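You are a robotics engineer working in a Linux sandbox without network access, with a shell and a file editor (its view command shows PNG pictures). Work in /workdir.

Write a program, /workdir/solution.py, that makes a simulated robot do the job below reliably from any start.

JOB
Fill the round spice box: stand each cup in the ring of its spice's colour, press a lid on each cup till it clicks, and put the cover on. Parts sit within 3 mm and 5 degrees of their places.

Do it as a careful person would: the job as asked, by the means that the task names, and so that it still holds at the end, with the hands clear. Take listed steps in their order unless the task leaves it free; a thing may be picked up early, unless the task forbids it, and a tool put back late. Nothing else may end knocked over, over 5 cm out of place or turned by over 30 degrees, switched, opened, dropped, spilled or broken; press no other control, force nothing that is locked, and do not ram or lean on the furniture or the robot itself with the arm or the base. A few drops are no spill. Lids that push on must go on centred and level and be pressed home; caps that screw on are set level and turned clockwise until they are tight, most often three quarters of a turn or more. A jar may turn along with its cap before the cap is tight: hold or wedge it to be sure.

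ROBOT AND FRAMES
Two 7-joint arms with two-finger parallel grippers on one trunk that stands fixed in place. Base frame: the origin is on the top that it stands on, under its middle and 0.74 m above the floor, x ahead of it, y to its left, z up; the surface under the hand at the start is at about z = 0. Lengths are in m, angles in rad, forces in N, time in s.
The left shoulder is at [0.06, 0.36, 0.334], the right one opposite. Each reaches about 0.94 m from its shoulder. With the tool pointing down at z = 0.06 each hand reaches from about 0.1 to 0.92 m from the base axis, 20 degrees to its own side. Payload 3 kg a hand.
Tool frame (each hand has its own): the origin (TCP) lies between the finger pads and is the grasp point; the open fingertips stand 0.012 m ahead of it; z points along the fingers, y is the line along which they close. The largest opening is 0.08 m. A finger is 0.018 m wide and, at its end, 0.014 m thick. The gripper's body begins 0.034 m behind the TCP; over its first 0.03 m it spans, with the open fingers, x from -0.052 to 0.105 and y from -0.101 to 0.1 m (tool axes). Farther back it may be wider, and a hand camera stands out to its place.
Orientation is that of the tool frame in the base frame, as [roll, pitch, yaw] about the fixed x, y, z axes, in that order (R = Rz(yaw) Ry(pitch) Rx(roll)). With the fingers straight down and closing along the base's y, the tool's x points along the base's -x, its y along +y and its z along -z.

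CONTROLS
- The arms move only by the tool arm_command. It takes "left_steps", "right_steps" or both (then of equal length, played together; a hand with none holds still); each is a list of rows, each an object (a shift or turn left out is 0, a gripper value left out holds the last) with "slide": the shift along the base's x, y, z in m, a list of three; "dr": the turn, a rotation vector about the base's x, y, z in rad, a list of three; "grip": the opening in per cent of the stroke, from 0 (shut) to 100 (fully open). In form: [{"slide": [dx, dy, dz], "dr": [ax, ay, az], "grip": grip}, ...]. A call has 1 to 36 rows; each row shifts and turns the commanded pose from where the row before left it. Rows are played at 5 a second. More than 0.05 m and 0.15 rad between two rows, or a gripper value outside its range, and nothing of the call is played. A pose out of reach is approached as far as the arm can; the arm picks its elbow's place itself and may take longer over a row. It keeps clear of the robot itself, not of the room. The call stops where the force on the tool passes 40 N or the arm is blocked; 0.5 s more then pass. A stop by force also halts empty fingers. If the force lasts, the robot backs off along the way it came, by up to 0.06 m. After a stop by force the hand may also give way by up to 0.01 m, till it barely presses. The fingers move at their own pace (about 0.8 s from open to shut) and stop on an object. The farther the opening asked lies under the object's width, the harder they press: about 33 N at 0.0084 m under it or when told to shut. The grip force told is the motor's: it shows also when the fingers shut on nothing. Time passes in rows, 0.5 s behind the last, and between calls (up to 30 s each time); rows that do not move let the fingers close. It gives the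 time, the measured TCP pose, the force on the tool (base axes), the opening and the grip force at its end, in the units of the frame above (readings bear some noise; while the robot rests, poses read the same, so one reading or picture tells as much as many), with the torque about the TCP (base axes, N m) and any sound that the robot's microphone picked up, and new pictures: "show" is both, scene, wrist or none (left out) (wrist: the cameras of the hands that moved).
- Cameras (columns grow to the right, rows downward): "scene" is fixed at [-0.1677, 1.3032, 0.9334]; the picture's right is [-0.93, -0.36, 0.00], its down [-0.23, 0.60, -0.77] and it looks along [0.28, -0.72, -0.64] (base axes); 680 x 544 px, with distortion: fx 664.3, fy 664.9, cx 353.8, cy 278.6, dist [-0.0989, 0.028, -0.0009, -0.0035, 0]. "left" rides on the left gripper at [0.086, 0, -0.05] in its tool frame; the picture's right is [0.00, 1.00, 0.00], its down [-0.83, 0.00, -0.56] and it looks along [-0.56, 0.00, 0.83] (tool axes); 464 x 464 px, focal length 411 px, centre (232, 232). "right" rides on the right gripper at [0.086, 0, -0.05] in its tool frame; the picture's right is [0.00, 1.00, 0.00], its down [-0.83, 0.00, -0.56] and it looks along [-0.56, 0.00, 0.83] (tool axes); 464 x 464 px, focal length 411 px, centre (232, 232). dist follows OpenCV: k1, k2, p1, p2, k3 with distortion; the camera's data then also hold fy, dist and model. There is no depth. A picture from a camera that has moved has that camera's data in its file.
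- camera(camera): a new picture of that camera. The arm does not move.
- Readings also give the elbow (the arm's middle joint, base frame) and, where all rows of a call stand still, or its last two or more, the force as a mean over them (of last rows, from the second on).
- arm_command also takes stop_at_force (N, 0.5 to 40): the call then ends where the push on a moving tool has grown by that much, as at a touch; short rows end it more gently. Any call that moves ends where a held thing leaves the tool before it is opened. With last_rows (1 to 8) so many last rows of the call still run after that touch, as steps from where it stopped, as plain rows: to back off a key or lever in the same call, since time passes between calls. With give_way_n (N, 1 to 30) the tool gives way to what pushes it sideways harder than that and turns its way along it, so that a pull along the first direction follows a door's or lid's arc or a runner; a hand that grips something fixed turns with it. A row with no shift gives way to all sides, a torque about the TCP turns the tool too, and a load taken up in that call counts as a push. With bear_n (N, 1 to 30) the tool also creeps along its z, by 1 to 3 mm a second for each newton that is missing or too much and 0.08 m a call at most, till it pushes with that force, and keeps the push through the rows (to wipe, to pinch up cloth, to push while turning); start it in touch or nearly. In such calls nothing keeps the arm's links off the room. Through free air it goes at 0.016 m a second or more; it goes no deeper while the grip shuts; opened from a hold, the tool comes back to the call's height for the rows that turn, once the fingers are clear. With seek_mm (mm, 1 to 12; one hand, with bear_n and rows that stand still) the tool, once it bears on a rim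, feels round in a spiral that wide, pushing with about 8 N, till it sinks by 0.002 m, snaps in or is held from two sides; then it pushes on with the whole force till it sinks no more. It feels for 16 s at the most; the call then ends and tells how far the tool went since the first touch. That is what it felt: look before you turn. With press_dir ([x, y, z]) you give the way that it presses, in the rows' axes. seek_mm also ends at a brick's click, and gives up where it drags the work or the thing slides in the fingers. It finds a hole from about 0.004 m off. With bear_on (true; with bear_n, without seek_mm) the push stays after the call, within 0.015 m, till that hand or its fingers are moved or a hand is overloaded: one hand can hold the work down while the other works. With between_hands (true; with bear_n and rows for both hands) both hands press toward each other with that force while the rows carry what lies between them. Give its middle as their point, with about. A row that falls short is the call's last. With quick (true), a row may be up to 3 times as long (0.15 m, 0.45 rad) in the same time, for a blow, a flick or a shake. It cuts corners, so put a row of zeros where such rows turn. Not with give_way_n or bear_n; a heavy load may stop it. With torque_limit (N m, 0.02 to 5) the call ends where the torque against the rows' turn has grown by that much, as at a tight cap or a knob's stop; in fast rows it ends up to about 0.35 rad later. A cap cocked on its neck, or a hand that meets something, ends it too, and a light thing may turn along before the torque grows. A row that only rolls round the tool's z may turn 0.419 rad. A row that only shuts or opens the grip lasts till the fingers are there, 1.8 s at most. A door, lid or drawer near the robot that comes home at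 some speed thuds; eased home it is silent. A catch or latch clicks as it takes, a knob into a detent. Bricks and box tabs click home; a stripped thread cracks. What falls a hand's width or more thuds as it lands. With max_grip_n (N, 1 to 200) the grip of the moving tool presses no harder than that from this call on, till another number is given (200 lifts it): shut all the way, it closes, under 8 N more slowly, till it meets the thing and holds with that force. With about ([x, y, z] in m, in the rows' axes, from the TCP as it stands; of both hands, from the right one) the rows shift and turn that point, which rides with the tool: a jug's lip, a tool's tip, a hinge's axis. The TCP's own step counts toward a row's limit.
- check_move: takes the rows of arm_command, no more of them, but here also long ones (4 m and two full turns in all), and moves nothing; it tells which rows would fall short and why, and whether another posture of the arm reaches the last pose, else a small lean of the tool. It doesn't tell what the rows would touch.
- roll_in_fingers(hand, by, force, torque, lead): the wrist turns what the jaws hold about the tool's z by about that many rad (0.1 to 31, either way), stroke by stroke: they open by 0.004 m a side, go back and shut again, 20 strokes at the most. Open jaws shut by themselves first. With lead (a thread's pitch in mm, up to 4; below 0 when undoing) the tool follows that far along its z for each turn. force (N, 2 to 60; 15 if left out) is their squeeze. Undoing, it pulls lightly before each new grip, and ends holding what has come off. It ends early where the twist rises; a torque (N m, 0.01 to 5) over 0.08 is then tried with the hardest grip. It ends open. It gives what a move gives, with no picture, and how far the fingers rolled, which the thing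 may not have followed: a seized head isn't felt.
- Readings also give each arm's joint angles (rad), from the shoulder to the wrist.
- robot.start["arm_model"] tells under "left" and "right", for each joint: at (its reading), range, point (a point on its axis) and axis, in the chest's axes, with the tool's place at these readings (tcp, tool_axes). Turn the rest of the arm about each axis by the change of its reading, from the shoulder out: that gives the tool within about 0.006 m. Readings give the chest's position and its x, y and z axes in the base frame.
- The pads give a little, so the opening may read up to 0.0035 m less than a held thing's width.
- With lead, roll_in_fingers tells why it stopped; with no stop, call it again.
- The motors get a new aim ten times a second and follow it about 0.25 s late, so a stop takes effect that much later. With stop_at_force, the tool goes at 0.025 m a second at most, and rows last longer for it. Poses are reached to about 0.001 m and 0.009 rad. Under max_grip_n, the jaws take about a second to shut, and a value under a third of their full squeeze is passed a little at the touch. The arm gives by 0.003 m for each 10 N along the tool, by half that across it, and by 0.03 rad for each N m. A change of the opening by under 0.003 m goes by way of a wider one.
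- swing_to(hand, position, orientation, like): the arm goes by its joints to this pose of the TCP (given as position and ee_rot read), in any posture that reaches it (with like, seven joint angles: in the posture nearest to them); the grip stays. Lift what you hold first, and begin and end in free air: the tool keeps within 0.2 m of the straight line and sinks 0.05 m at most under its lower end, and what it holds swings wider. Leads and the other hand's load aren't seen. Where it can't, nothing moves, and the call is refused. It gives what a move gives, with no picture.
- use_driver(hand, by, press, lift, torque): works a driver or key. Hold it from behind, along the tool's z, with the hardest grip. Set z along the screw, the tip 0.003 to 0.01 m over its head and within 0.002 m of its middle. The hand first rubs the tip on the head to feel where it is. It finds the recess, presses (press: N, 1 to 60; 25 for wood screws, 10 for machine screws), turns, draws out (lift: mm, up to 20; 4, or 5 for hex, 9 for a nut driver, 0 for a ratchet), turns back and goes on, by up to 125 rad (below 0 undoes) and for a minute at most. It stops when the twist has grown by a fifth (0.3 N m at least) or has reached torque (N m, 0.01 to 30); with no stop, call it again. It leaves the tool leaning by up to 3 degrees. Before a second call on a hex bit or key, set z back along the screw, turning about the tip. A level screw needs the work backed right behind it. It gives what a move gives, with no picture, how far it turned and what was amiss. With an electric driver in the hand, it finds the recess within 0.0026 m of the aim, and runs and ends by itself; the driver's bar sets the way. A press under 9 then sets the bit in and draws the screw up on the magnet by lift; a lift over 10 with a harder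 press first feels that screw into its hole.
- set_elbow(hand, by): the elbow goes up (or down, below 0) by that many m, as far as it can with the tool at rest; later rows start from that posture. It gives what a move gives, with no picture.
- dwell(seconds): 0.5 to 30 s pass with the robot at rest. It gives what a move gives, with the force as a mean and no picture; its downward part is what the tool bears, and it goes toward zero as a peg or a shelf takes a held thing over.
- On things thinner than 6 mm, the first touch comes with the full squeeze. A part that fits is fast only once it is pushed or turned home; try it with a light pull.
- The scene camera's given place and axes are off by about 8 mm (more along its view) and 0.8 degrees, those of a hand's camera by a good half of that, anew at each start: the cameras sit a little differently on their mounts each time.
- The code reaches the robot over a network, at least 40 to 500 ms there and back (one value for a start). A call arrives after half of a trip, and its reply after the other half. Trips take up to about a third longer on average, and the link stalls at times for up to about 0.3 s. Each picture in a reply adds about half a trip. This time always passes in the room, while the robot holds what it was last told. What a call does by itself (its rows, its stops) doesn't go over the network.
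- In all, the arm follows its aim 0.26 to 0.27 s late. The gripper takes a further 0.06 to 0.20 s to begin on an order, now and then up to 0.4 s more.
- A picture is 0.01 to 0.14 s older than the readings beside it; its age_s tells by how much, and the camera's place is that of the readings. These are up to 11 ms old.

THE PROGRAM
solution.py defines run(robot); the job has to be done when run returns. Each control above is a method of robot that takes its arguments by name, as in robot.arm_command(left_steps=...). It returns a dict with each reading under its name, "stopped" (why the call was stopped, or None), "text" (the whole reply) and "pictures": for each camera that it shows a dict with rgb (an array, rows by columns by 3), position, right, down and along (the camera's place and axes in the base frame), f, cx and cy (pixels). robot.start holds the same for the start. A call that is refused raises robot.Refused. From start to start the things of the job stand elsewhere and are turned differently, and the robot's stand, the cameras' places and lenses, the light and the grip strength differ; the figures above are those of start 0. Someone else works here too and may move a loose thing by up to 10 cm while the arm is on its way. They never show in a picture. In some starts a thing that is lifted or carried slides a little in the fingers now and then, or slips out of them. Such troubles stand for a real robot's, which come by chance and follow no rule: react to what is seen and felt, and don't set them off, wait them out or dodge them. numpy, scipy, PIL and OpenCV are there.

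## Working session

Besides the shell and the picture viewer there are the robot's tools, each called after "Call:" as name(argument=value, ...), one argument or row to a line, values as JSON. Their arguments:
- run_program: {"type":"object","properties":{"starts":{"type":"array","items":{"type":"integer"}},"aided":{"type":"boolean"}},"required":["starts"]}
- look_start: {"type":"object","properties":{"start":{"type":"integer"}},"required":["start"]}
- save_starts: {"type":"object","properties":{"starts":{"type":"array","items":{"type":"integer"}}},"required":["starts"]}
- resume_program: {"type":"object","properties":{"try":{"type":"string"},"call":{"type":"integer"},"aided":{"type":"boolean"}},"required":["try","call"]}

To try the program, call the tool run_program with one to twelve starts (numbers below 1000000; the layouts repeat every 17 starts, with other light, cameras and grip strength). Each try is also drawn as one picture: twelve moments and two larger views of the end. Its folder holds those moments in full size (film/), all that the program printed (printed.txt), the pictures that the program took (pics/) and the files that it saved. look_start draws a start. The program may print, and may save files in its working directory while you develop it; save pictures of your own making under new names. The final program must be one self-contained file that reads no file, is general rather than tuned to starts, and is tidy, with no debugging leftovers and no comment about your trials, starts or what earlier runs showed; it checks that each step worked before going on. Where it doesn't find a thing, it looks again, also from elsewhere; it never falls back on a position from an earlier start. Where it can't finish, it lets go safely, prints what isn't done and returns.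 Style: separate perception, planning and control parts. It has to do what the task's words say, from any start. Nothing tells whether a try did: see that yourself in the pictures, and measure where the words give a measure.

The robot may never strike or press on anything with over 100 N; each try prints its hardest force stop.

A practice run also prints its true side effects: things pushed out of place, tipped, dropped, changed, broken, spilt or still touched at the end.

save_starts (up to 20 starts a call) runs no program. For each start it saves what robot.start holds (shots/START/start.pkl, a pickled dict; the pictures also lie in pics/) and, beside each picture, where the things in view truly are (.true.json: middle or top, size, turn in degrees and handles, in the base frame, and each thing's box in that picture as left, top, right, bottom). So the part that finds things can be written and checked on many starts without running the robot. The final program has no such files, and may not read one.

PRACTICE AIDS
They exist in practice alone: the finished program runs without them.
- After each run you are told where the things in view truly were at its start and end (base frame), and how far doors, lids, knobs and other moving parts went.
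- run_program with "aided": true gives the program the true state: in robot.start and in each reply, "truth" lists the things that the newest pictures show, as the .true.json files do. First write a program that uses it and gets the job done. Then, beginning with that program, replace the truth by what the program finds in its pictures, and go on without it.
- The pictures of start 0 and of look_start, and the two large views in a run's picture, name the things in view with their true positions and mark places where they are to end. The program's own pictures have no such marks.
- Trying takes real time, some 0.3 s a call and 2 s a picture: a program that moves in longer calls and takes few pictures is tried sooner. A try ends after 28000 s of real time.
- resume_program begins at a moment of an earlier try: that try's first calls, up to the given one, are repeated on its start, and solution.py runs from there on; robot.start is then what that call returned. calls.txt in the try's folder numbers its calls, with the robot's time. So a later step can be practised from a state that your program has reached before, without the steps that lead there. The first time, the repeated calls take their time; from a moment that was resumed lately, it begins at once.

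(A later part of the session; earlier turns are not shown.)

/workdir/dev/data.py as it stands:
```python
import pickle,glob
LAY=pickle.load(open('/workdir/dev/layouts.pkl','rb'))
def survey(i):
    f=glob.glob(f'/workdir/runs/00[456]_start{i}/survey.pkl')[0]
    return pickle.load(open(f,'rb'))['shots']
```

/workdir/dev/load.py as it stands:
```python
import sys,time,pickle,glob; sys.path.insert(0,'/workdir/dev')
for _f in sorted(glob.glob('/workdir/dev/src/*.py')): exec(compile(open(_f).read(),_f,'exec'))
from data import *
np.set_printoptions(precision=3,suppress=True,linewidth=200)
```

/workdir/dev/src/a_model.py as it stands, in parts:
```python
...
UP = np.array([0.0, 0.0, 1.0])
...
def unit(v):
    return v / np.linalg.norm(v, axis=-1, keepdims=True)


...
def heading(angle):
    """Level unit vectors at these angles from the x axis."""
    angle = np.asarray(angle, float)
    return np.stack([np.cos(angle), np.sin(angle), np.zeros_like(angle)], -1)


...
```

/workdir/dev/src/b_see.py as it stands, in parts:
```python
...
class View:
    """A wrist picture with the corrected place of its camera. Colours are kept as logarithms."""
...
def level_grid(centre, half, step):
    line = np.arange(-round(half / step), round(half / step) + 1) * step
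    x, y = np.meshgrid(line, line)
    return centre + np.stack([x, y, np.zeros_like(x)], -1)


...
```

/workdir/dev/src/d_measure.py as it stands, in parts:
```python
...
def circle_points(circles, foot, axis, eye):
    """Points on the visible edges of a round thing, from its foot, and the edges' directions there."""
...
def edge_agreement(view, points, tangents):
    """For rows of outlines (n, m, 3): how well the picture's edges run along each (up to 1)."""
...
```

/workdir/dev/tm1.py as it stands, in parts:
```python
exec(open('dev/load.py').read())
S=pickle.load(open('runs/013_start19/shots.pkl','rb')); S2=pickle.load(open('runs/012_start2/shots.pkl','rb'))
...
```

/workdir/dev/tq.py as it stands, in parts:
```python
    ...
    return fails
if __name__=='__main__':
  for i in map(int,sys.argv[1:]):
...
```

```bash
cd /workdir && python3 -c "
import pickle,numpy as np
S=pickle.load(open('runs/013_start19/shots.pkl','rb'))
for i,s in enumerate(S): print(i,s['tag'],s['hand'],np.round(s['c'],3), np.round(s['pic']['position'],3), np.round(s['pic']['along'],2))
S=pickle.load(open('runs/012_start2/shots.pkl','rb'))
print(S[0].keys())
for i,s in enumerate(S): print(i,s['tag'], np.round(s['pic']['position'],3), np.round(s['pic']['along'],2))
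print(pickle.load(open('dev/cal013.pkl','rb')))
"; ls runs/013_start19 runs/012_start2
```

```text
0 box right [ 0.367 -0.062  0.015] [ 0.367 -0.062  0.316] [ 0. -0. -1.]
1 box right [ 0.367 -0.062  0.015] [ 0.28  -0.035  0.205] [ 0.41 -0.13 -0.9 ]
2 box right [ 0.367 -0.062  0.015] [ 0.34  -0.149  0.205] [ 0.13  0.42 -0.9 ]
3 box right [ 0.367 -0.062  0.015] [ 0.454 -0.089  0.205] [-0.42  0.13 -0.9 ]
4 box right [ 0.367 -0.062  0.015] [ 0.439 -0.005  0.205] [-0.34 -0.27 -0.9 ]
5 cardamom cup right [ 0.46  -0.224  0.04 ] [ 0.412 -0.294  0.165] [ 0.32  0.46 -0.83]
6 cardamom cup right [ 0.46  -0.224  0.04 ] [ 0.488 -0.259  0.184] [-0.18  0.23 -0.96]
7 cardamom cup right [ 0.46  -0.224  0.04 ] [ 0.508 -0.154  0.164] [-0.32 -0.47 -0.82]
8 cinnamon cup right [ 0.474 -0.432  0.04 ] [ 0.431 -0.419  0.184] [ 0.29 -0.09 -0.95]
9 cinnamon cup right [ 0.474 -0.432  0.04 ] [ 0.407 -0.485  0.164] [ 0.44  0.35 -0.82]
10 cinnamon cup right [ 0.474 -0.432  0.04 ] [ 0.502 -0.466  0.184] [-0.19  0.23 -0.95]
11 cinnamon cup right [ 0.474 -0.432  0.04 ] [ 0.499 -0.352  0.166] [-0.17 -0.54 -0.83]
12 cup lid right [ 0.198 -0.022  0.012] [ 0.131 -0.076  0.136] [ 0.44  0.35 -0.82]
13 cup lid right [ 0.198 -0.022  0.012] [0.264 0.031 0.137] [-0.44 -0.35 -0.82]
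14 box cover right [0.41  0.195 0.055] [0.331 0.219 0.323] [ 0.28 -0.09 -0.95]
15 box cover right [0.41  0.195 0.055] [0.344 0.142 0.18 ] [ 0.44  0.35 -0.83]
16 box cover right [0.41  0.195 0.055] [0.462 0.13  0.324] [-0.19  0.23 -0.95]
17 box cover right [0.41  0.195 0.055] [0.476 0.248 0.18 ] [-0.44 -0.35 -0.82]
18 box left [ 0.367 -0.062  0.015] [ 0.367 -0.063  0.314] [-0. -0. -1.]
19 box left [ 0.367 -0.062  0.015] [ 0.281 -0.089  0.204] [ 0.41  0.13 -0.9 ]
20 box left [ 0.367 -0.062  0.015] [ 0.296 -0.004  0.203] [ 0.34 -0.28 -0.9 ]
21 box left [ 0.367 -0.062  0.015] [0.424 0.01  0.204] [-0.27 -0.34 -0.9 ]
22 box left [ 0.367 -0.062  0.015] [ 0.439 -0.118  0.203] [-0.34  0.27 -0.9 ]
23 chilli cup left [ 0.253 -0.227  0.04 ] [ 0.211 -0.24   0.182] [ 0.29  0.08 -0.95]
24 chilli cup left [ 0.253 -0.227  0.04 ] [ 0.186 -0.175  0.164] [ 0.44 -0.35 -0.82]
25 chilli cup left [ 0.253 -0.227  0.04 ] [ 0.32  -0.28   0.163] [-0.44  0.35 -0.82]
26 pepper cup left [ 0.163 -0.163  0.04 ] [ 0.121 -0.176  0.182] [ 0.28  0.08 -0.96]
27 pepper cup left [ 0.163 -0.163  0.04 ] [ 0.115 -0.093  0.163] [ 0.32 -0.47 -0.82]
28 pepper cup left [ 0.163 -0.163  0.04 ] [ 0.211 -0.233  0.163] [-0.32  0.47 -0.83]
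29 salt cup left [ 0.377 -0.319  0.04 ] [ 0.335 -0.332  0.182] [ 0.28  0.09 -0.96]
30 salt cup left [ 0.377 -0.319  0.04 ] [ 0.312 -0.266  0.163] [ 0.44 -0.36 -0.82]
31 salt cup left [ 0.377 -0.319  0.04 ] [ 0.444 -0.372  0.164] [-0.44  0.35 -0.83]
32 cup lid left [ 0.355 -0.229  0.012] [ 0.33  -0.148  0.135] [ 0.17 -0.54 -0.82]
33 cup lid left [ 0.355 -0.229  0.012] [ 0.421 -0.282  0.135] [-0.44  0.35 -0.83]
34 box cover left [0.41  0.195 0.055] [0.331 0.17  0.322] [ 0.29  0.09 -0.95]
35 box cover left [0.41  0.195 0.055] [0.362 0.265 0.178] [ 0.32 -0.47 -0.82]
36 box cover left [0.41  0.195 0.055] [0.462 0.26  0.322] [-0.19 -0.24 -0.95]
37 box cover left [0.41  0.195 0.055] [0.477 0.142 0.178] [-0.44  0.35 -0.83]
dict_keys(['tag', 'pic', 'pose', 'truth'])
0 box [ 0.366 -0.064  0.272] [ 0.01  0.01 -1.  ]
1 box [ 0.365 -0.062  0.42 ] [ 0.01  0.01 -1.  ]
2 box [ 0.318 -0.104  0.213] [ 0.21  0.18 -0.96]
3 box [ 0.41  -0.121  0.239] [-0.17  0.25 -0.95]
4 box [ 0.458 -0.029  0.232] [-0.36 -0.14 -0.92]
5 box [ 0.426 -0.144  0.336] [-0.17  0.24 -0.96]
6 box [ 0.282 -0.135  0.167] [ 0.43  0.36 -0.83]
7 box [ 0.316 -0.01   0.24 ] [ 0.21 -0.21 -0.95]
8 precup [ 0.292 -0.337  0.152] [ 0.55  0.12 -0.83]
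9 cup held [ 0.292 -0.337  0.087] [ 0.55  0.11 -0.83]
10 cup lifted [ 0.292 -0.337  0.161] [ 0.55  0.11 -0.83]
11 preplace [ 0.281 -0.068  0.125] [ 0.57  0.04 -0.82]
12 placed [ 0.281 -0.069  0.16 ] [ 0.56  0.04 -0.82]
13 prelid [ 0.272 -0.254  0.127] [ 0.54  0.16 -0.83]
14 lid lifted [ 0.272 -0.254  0.14 ] [ 0.54  0.16 -0.83]
15 prelidplace [ 0.281 -0.068  0.121] [ 0.56  0.04 -0.83]
16 pressed [ 0.282 -0.067  0.1  ] [ 0.56  0.04 -0.83]
17 lidded [ 0.28  -0.069  0.156] [ 0.56  0.04 -0.83]
18 precover [0.364 0.121 0.183] [ 0.3   0.47 -0.83]
19 coverside [0.324 0.065 0.155] [ 0.42  0.66 -0.62]
20 cover lifted [0.364 0.122 0.171] [ 0.3   0.47 -0.83]
21 precoverplace [ 0.32  -0.135  0.156] [ 0.3   0.47 -0.83]
22 done [ 0.367 -0.063  0.272] [ 0.  0. -1.]
23 done [ 0.23  -0.178  0.176] [ 0.55  0.46 -0.7 ]
{'right': array([-0.00287652, -0.00078375,  0.00448396,  0.00992731,  0.00252315,
       -0.00837579]), 'left': array([-0.00776071,  0.00798002,  0.00372865,  0.01016472, -0.0077184 ,
       -0.00222817]), 'old': array([-0.00235637,  0.00179388, -0.00274611,  0.00566452,  0.00307022,
       -0.00333236])}
runs/012_start2:
calls.txt
film
film.png
pics
printed.txt
shots.pkl
solution.py

runs/013_start19:
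calls.txt
film
film.png
pics
printed.txt
shots.pkl
solution.py
```

```bash
cd /workdir && python3 -c "
import pickle,numpy as np,cv2
S=pickle.load(open('runs/013_start19/shots.pkl','rb'))
ims=[S[i]['pic']['rgb'][...,::-1] for i in (5,6,12,24,29,32,14,15,35)]
im=np.vstack([np.hstack(ims[k:k+3]) for k in (0,3,6)]); cv2.imwrite('dev/a.png',im)
S=pickle.load(open('runs/012_start2/shots.pkl','rb'))
ims=[S[i]['pic']['rgb'][...,::-1] for i in (10,11,12,14,15,17,20,21,22)]
im=np.vstack([np.hstack(ims[k:k+3]) for k in (0,3,6)]); cv2.imwrite('dev/b.png',im)
"
```

```text
(no output)
```

View /workdir/dev/a.png

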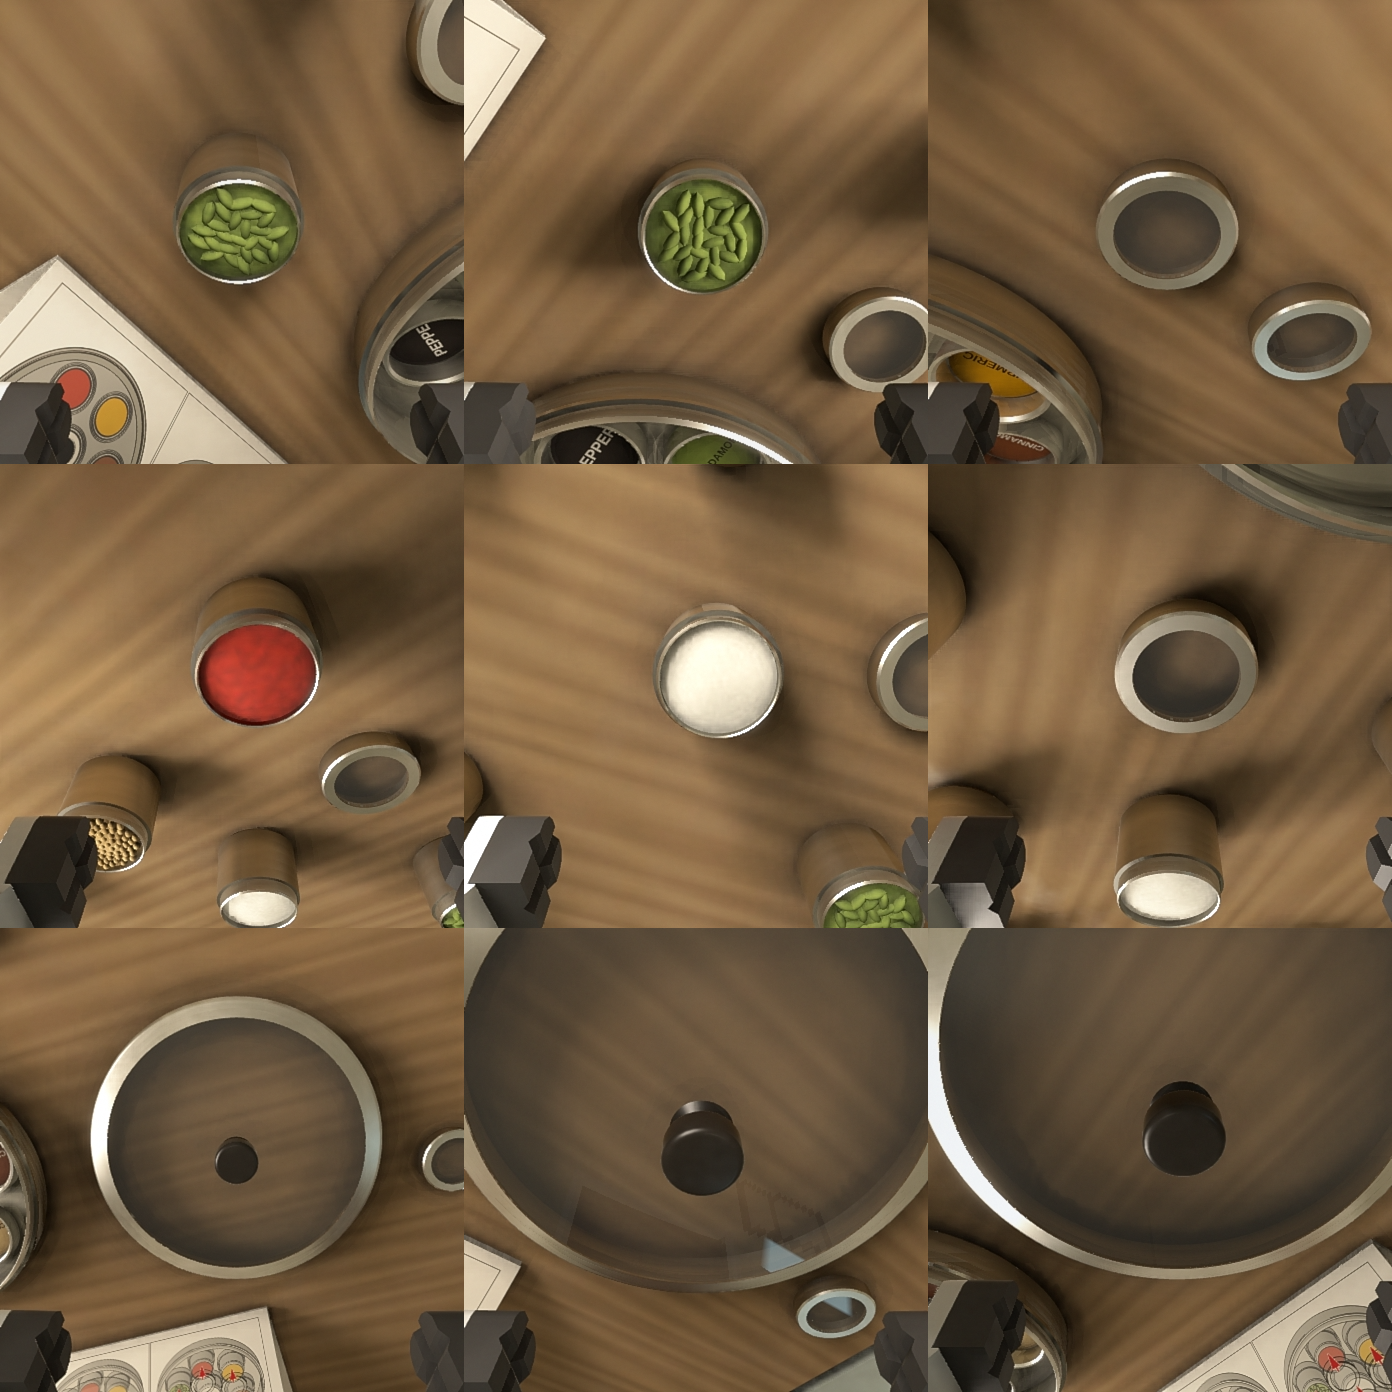

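View /workdir/dev/b.png

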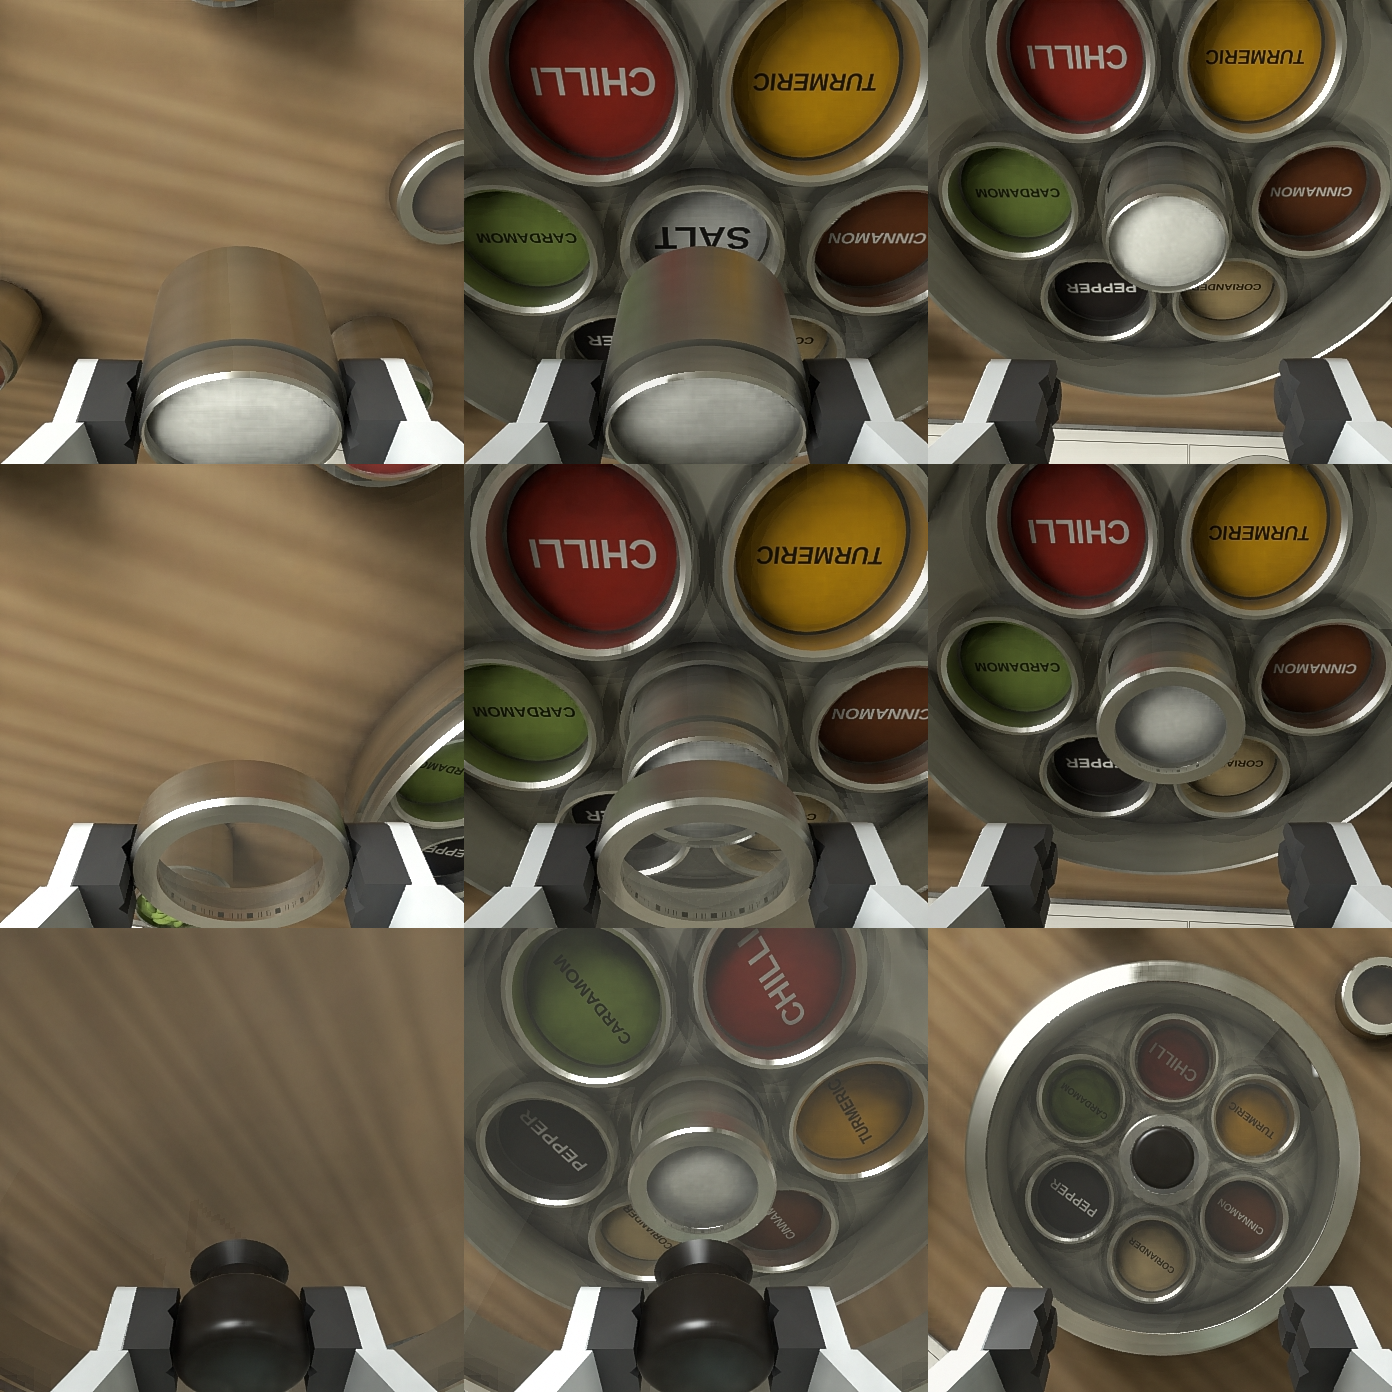

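```bash
cd /workdir && cat > dev/tm2.py <<'EOF'
exec(open('dev/load.py').read())
import warnings; warnings.simplefilter('ignore')
S=pickle.load(open('runs/013_start19/shots.pkl','rb')); C=pickle.load(open('dev/cal013.pkl','rb'))
G={}
for s in S:
    if s['tag']!='box': G.setdefault((s['tag'],s['hand']),[]).append((View(s['hand'],s['pic'],0.08,C[s['hand']]),np.r_[s['c'][:2],0]))
def rz(items,rs,zs,n=120):
    out=np.zeros((3,len(zs),len(rs)))
    ang=np.arange(n)*2*np.pi/n; H=heading(ang); T=heading(ang+np.pi/2)
    for v,c in items:
        side=H@unit((v.position-c)*[1,1,0])
        for iz,z in enumerate(zs):
            P=c+rs[:,None,None]*H+z*UP
            for k,m in enumerate((side>0,side<0,side>-2)): out[k,iz]+=edge_agreement(v,P[:,m],T[m])
    return out/len(items)
def show(o,rs,zs,name):
    ims=[]
    for k in range(3):
        im=cv2.applyColorMap((o[k][::-1]*330).clip(0,255).astype(np.uint8),cv2.COLORMAP_INFERNO); im=cv2.resize(im,(480,330),interpolation=cv2.INTER_NEAREST); ims.append(im)
        pk=(o[k]>=ndimage.maximum_filter(o[k],(7,7)))&(o[k]>0.25)
        L=sorted([(round(float(o[k][i,j]),2),round(float(rs[j])*1e3,1),round(float(zs[i])*1e3,1)) for i,j in zip(*np.nonzero(pk))],reverse=True)[:7]
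        print(name,['near','far','all'][k],L)
    return np.hstack(ims)
def centre(items,circles):
    c=items[0][1]
    for half,st in ((0.002,0.0002),(0.0002,0.00005)):
        feet=level_grid(c,half,st).reshape(-1,3); sc=0
        for v,_ in items:
            p,t=circle_points(circles,c,UP,v.position); sc=sc+edge_agreement(v,feet[:,None]+p,t)
        c=feet[sc.argmax()]
    print('  centre',(c-items[0][1])*1e3,round(sc.max()/len(items),2)); return [(v,c) for v,_ in items]
if __name__=='__main__':
    rows=[]
    it=sum([centre(g,EDGES['lid']) for k,g in G.items() if 'lid' in k[0]],[])
    rs=np.arange(0.015,0.027,0.0001); zs=np.arange(-0.002,0.016,0.0002); rows.append(show(rz(it,rs,zs),rs,zs,'lid'))
    it=sum([centre(g,EDGES['cup']) for k,g in G.items() if k[0].endswith('cup')],[])
    rs=np.arange(0.018,0.026,0.0001); zs=np.arange(0.026,0.044,0.0002); rows.append(show(rz(it,rs,zs),rs,zs,'cup'))
    zs=np.arange(-0.004,0.006,0.0002); rows.append(show(rz(it,rs,zs),rs,zs,'cupfoot'))
    it=sum([centre(g,((0.091,0.028,0),(0.0145,0.053,-1))) for k,g in G.items() if 'cover' in k[0]],[])
    rs=np.arange(0.086,0.113,0.0002); zs=np.arange(0.0,0.04,0.0005); rows.append(show(rz(it,rs,zs,300),rs,zs,'cover'))
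    rs=np.arange(0.006,0.018,0.0001); zs=np.arange(0.024,0.058,0.0004); rows.append(show(rz(it,rs,zs),rs,zs,'knob'))
    cv2.imwrite('dev/a.png',np.vstack(rows))
EOF
python3 dev/tm2.py
```

```text
  centre [-1.15 -1.1   0.  ] 0.43
  centre [0.9 0.4 0. ] 0.4
lid near [(0.6, 24.9, 11.8), (0.5, 19.0, 14.0), (0.45, 25.3, 8.4), (0.45, 24.9, 1.6), (0.43, 26.3, 5.0), (0.4, 25.3, 5.2), (0.39, 24.9, 15.6)]
lid far [(0.53, 18.5, 14.2), (0.51, 24.6, 13.2), (0.51, 18.5, 11.2), (0.33, 20.4, 6.2), (0.25, 26.8, -0.6)]
lid all [(0.54, 25.0, 12.4), (0.51, 18.9, 13.6), (0.45, 18.2, 11.8), (0.4, 24.2, 13.8), (0.39, 25.9, 9.8), (0.34, 24.9, 2.0), (0.34, 24.6, 0.4)]
  centre [-0.6  -0.75  0.  ] 0.51
  centre [-0.15  0.2   0.  ] 0.46
  centre [ 0.45 -0.1   0.  ] 0.5
  centre [ 0.95 -0.7   0.  ] 0.41
  centre [ 1.75 -1.45  0.  ] 0.47
cup near [(0.52, 20.6, 40.0), (0.47, 24.0, 34.0), (0.47, 21.8, 33.6), (0.42, 20.5, 36.4), (0.41, 21.8, 39.2), (0.39, 23.7, 38.2), (0.38, 20.6, 43.8)]
cup far [(0.62, 21.2, 40.0), (0.44, 23.5, 37.0), (0.4, 18.4, 43.6), (0.29, 19.3, 40.4), (0.27, 18.0, 41.8), (0.26, 19.3, 37.8), (0.26, 18.2, 39.6)]
cup all [(0.56, 20.8, 40.6), (0.51, 21.7, 39.2), (0.45, 24.0, 33.8), (0.4, 24.2, 35.6), (0.4, 23.4, 37.2), (0.4, 22.6, 36.0), (0.33, 20.2, 35.8)]
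cupfoot near [(0.41, 23.9, 2.2), (0.39, 23.5, 5.8), (0.35, 23.5, -4.0), (0.3, 22.1, 1.8), (0.27, 19.5, -4.0), (0.26, 25.9, 3.4)]
cupfoot far []
cupfoot all []
  centre [0.   0.05 0.  ] 0.18
  centre [-2.   2.2  0. ] 0.15
cover near [(0.29, 94.0, 31.0), (0.27, 107.8, 24.5)]
cover far [(0.46, 94.0, 30.0), (0.43, 107.2, 26.0), (0.36, 91.2, 35.0), (0.35, 109.2, 22.0), (0.35, 104.8, 30.5), (0.29, 113.0, 15.5), (0.28, 106.4, 1.0)]
cover all [(0.37, 94.0, 30.0), (0.34, 107.6, 25.5)]
knob near [(0.43, 14.6, 53.6), (0.4, 14.5, 50.8), (0.38, 13.1, 30.4), (0.36, 14.8, 42.0), (0.33, 12.8, 55.6), (0.33, 12.5, 52.4), (0.33, 12.2, 49.2)]
knob far [(0.47, 14.5, 54.0), (0.4, 15.5, 50.0)]
knob all [(0.45, 14.6, 54.0), (0.35, 13.2, 56.4)]
```

View /workdir/dev/a.png

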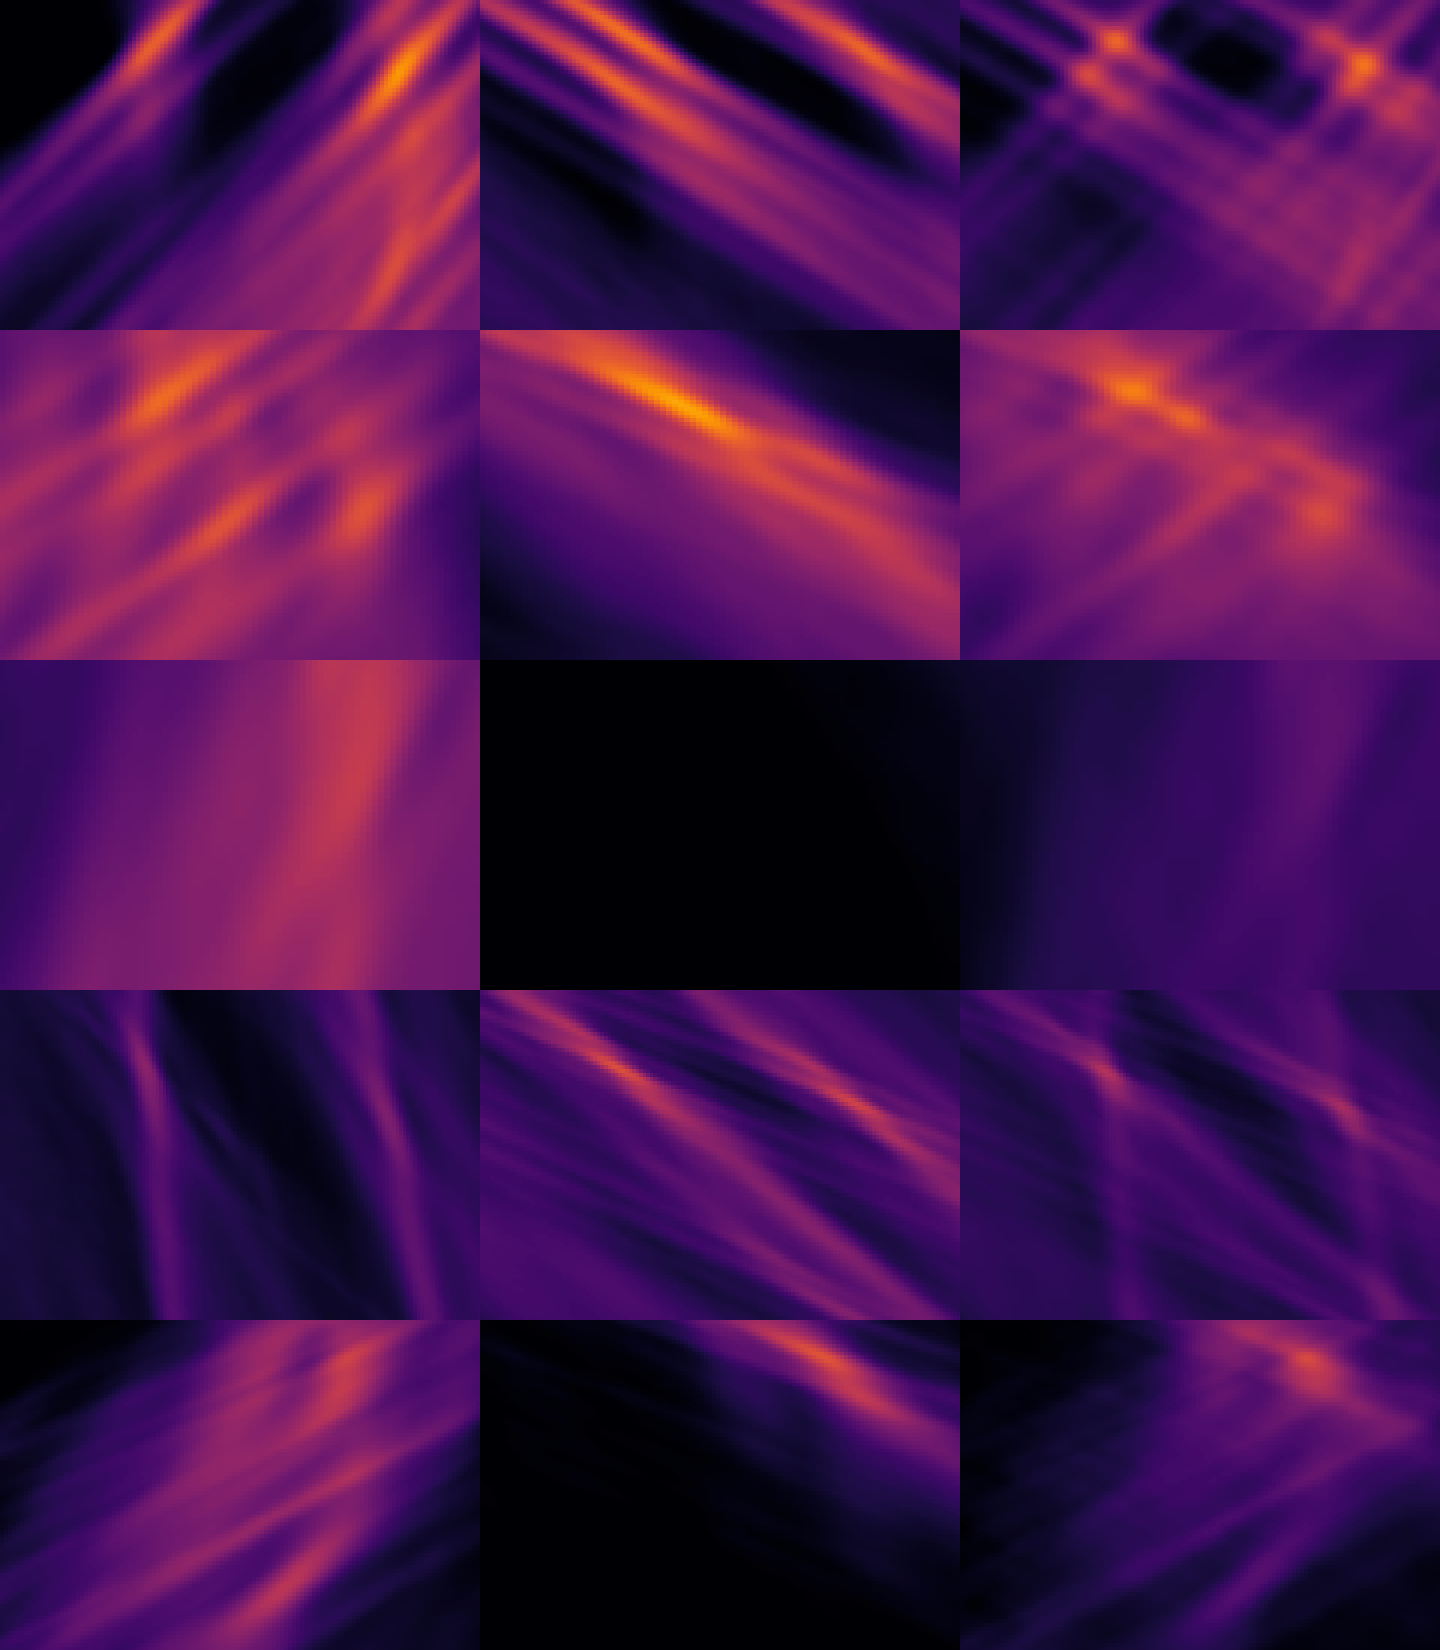

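```bash
cd /workdir && python3 -c "
import pickle,numpy as np,cv2
S=pickle.load(open('runs/013_start19/shots.pkl','rb'))
S2=pickle.load(open('runs/012_start2/shots.pkl','rb'))
def crop(s,x,y,w): return cv2.resize(s['pic']['rgb'][y-w:y+w,x-w:x+w,::-1],(720,720),interpolation=cv2.INTER_CUBIC)
ims=[crop(S[24],258,190,90),crop(S[12],240,224,90),crop(S2[10],240,349,115),crop(S2[14],243,349,115)]
im=np.vstack([np.hstack(ims[k:k+2]) for k in (0,2)]); cv2.imwrite('dev/a.png',im)
"
python3 - <<'EOF'
import pickle
S=pickle.load(open('/workdir/runs/012_start2/shots.pkl','rb'))
for t in S[17]['truth']: print(t)
for t in S[22]['truth']: print(t)
EOF
```

```text
{'name': 'round spice box', 'centre': [0.367, -0.062, 0.018], 'size': [0.215, 0.215, 0.035], 'yaw': -86.0, 'tilt': 0, 'foot_top_z': [0.0, 0.035]}
{'name': 'salt cup', 'centre': [0.367, -0.061, 0.024], 'size': [0.048, 0.048, 0.04], 'yaw': 105.0, 'tilt': 0, 'foot_top_z': [0.004, 0.044]}
{'name': 'turmeric cup', 'centre': [0.304, -0.473, 0.02], 'size': [0.048, 0.048, 0.04], 'yaw': -118.0, 'tilt': 0, 'foot_top_z': [0.0, 0.04]}
{'name': 'chilli cup', 'centre': [0.253, -0.227, 0.02], 'size': [0.048, 0.048, 0.04], 'yaw': -108.0, 'tilt': 0, 'foot_top_z': [0.0, 0.04]}
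{'name': 'cardamom cup', 'centre': [0.46, -0.224, 0.02], 'size': [0.048, 0.048, 0.04], 'yaw': 55.0, 'tilt': 0, 'foot_top_z': [0.0, 0.04]}
{'name': 'pepper cup', 'centre': [0.163, -0.163, 0.02], 'size': [0.048, 0.048, 0.04], 'yaw': 45.0, 'tilt': 0, 'foot_top_z': [0.0, 0.04]}
{'name': 'coriander cup', 'centre': [0.281, -0.343, 0.02], 'size': [0.048, 0.048, 0.04], 'yaw': 4.0, 'tilt': 0, 'foot_top_z': [0.0, 0.04]}
{'name': 'box cover', 'centre': [0.41, 0.195, 0.028], 'size': [0.217, 0.217, 0.055], 'yaw': 84.0, 'tilt': 0, 'foot_top_z': [0.0, 0.055]}
{'name': 'cup lid', 'centre': [0.367, -0.061, 0.043], 'size': [0.05, 0.05, 0.012], 'yaw': 13.0, 'tilt': 0, 'foot_top_z': [0.037, 0.049]}
{'name': 'cup lid', 'centre': [0.074, -0.224, 0.006], 'size': [0.05, 0.05, 0.012], 'yaw': 38.0, 'tilt': 0, 'foot_top_z': [0.0, 0.012]}
{'name': 'cup lid', 'centre': [0.202, 0.061, 0.006], 'size': [0.05, 0.05, 0.012], 'yaw': 115.0, 'tilt': 0, 'foot_top_z': [0.0, 0.012]}
{'name': 'cup lid', 'centre': [0.198, -0.022, 0.006], 'size': [0.05, 0.05, 0.012], 'yaw': -145.0, 'tilt': 0, 'foot_top_z': [0.0, 0.012]}
{'name': 'cup lid', 'centre': [0.47, 0.355, 0.006], 'size': [0.05, 0.05, 0.012], 'yaw': 178.0, 'tilt': 0, 'foot_top_z': [0.0, 0.012]}
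{'name': 'cup lid', 'centre': [0.051, 0.148, 0.006], 'size': [0.05, 0.05, 0.012], 'yaw': 49.0, 'tilt': 0, 'foot_top_z': [0.0, 0.012]}
{'name': 'cup lid', 'centre': [0.148, 0.264, 0.006], 'size': [0.05, 0.05, 0.012], 'yaw': 161.0, 'tilt': 0, 'foot_top_z': [0.0, 0.012]}
{'name': 'leaflet', 'centre': [0.651, -0.034, 0.133], 'size': [0.42, 0.193, 0.265], 'yaw': -91.0, 'tilt': 0, 'foot_top_z': [0.0, 0.265]}
{'name': 'round spice box', 'centre': [0.367, -0.062, 0.018], 'size': [0.215, 0.215, 0.035], 'yaw': -86.0, 'tilt': 0, 'foot_top_z': [0.0, 0.035]}
{'name': 'salt cup', 'centre': [0.367, -0.061, 0.024], 'size': [0.048, 0.048, 0.04], 'yaw': 105.0, 'tilt': 0, 'foot_top_z': [0.004, 0.044]}
{'name': 'turmeric cup', 'centre': [0.304, -0.473, 0.02], 'size': [0.048, 0.048, 0.04], 'yaw': -118.0, 'tilt': 0, 'foot_top_z': [0.0, 0.04]}
{'name': 'chilli cup', 'centre': [0.253, -0.227, 0.02], 'size': [0.048, 0.048, 0.04], 'yaw': -108.0, 'tilt': 0, 'foot_top_z': [0.0, 0.04]}
{'name': 'cardamom cup', 'centre': [0.46, -0.224, 0.02], 'size': [0.048, 0.048, 0.04], 'yaw': 55.0, 'tilt': 0, 'foot_top_z': [0.0, 0.04]}
{'name': 'pepper cup', 'centre': [0.163, -0.163, 0.02], 'size': [0.048, 0.048, 0.04], 'yaw': 45.0, 'tilt': 0, 'foot_top_z': [0.0, 0.04]}
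{'name': 'coriander cup', 'centre': [0.281, -0.343, 0.02], 'size': [0.048, 0.048, 0.04], 'yaw': 4.0, 'tilt': 0, 'foot_top_z': [0.0, 0.04]}
{'name': 'box cover', 'centre': [0.367, -0.062, 0.054], 'size': [0.217, 0.217, 0.055], 'yaw': 85.0, 'tilt': 0, 'foot_top_z': [0.026, 0.081]}
{'name': 'cup lid', 'centre': [0.367, -0.061, 0.043], 'size': [0.05, 0.05, 0.012], 'yaw': 13.0, 'tilt': 0, 'foot_top_z': [0.037, 0.049]}
{'name': 'cup lid', 'centre': [0.074, -0.224, 0.006], 'size': [0.05, 0.05, 0.012], 'yaw': 38.0, 'tilt': 0, 'foot_top_z': [0.0, 0.012]}
{'name': 'cup lid', 'centre': [0.202, 0.061, 0.006], 'size': [0.05, 0.05, 0.012], 'yaw': 115.0, 'tilt': 0, 'foot_top_z': [0.0, 0.012]}
{'name': 'cup lid', 'centre': [0.198, -0.022, 0.006], 'size': [0.05, 0.05, 0.012], 'yaw': -145.0, 'tilt': 0, 'foot_top_z': [0.0, 0.012]}
{'name': 'cup lid', 'centre': [0.47, 0.355, 0.006], 'size': [0.05, 0.05, 0.012], 'yaw': 178.0, 'tilt': 0, 'foot_top_z': [0.0, 0.012]}
{'name': 'cup lid', 'centre': [0.051, 0.148, 0.006], 'size': [0.05, 0.05, 0.012], 'yaw': 49.0, 'tilt': 0, 'foot_top_z': [0.0, 0.012]}
{'name': 'cup lid', 'centre': [0.148, 0.264, 0.006], 'size': [0.05, 0.05, 0.012], 'yaw': 161.0, 'tilt': 0, 'foot_top_z': [0.0, 0.012]}
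{'name': 'leaflet', 'centre': [0.651, -0.034, 0.133], 'size': [0.42, 0.193, 0.265], 'yaw': -91.0, 'tilt': 0, 'foot_top_z': [0.0, 0.265]}
```

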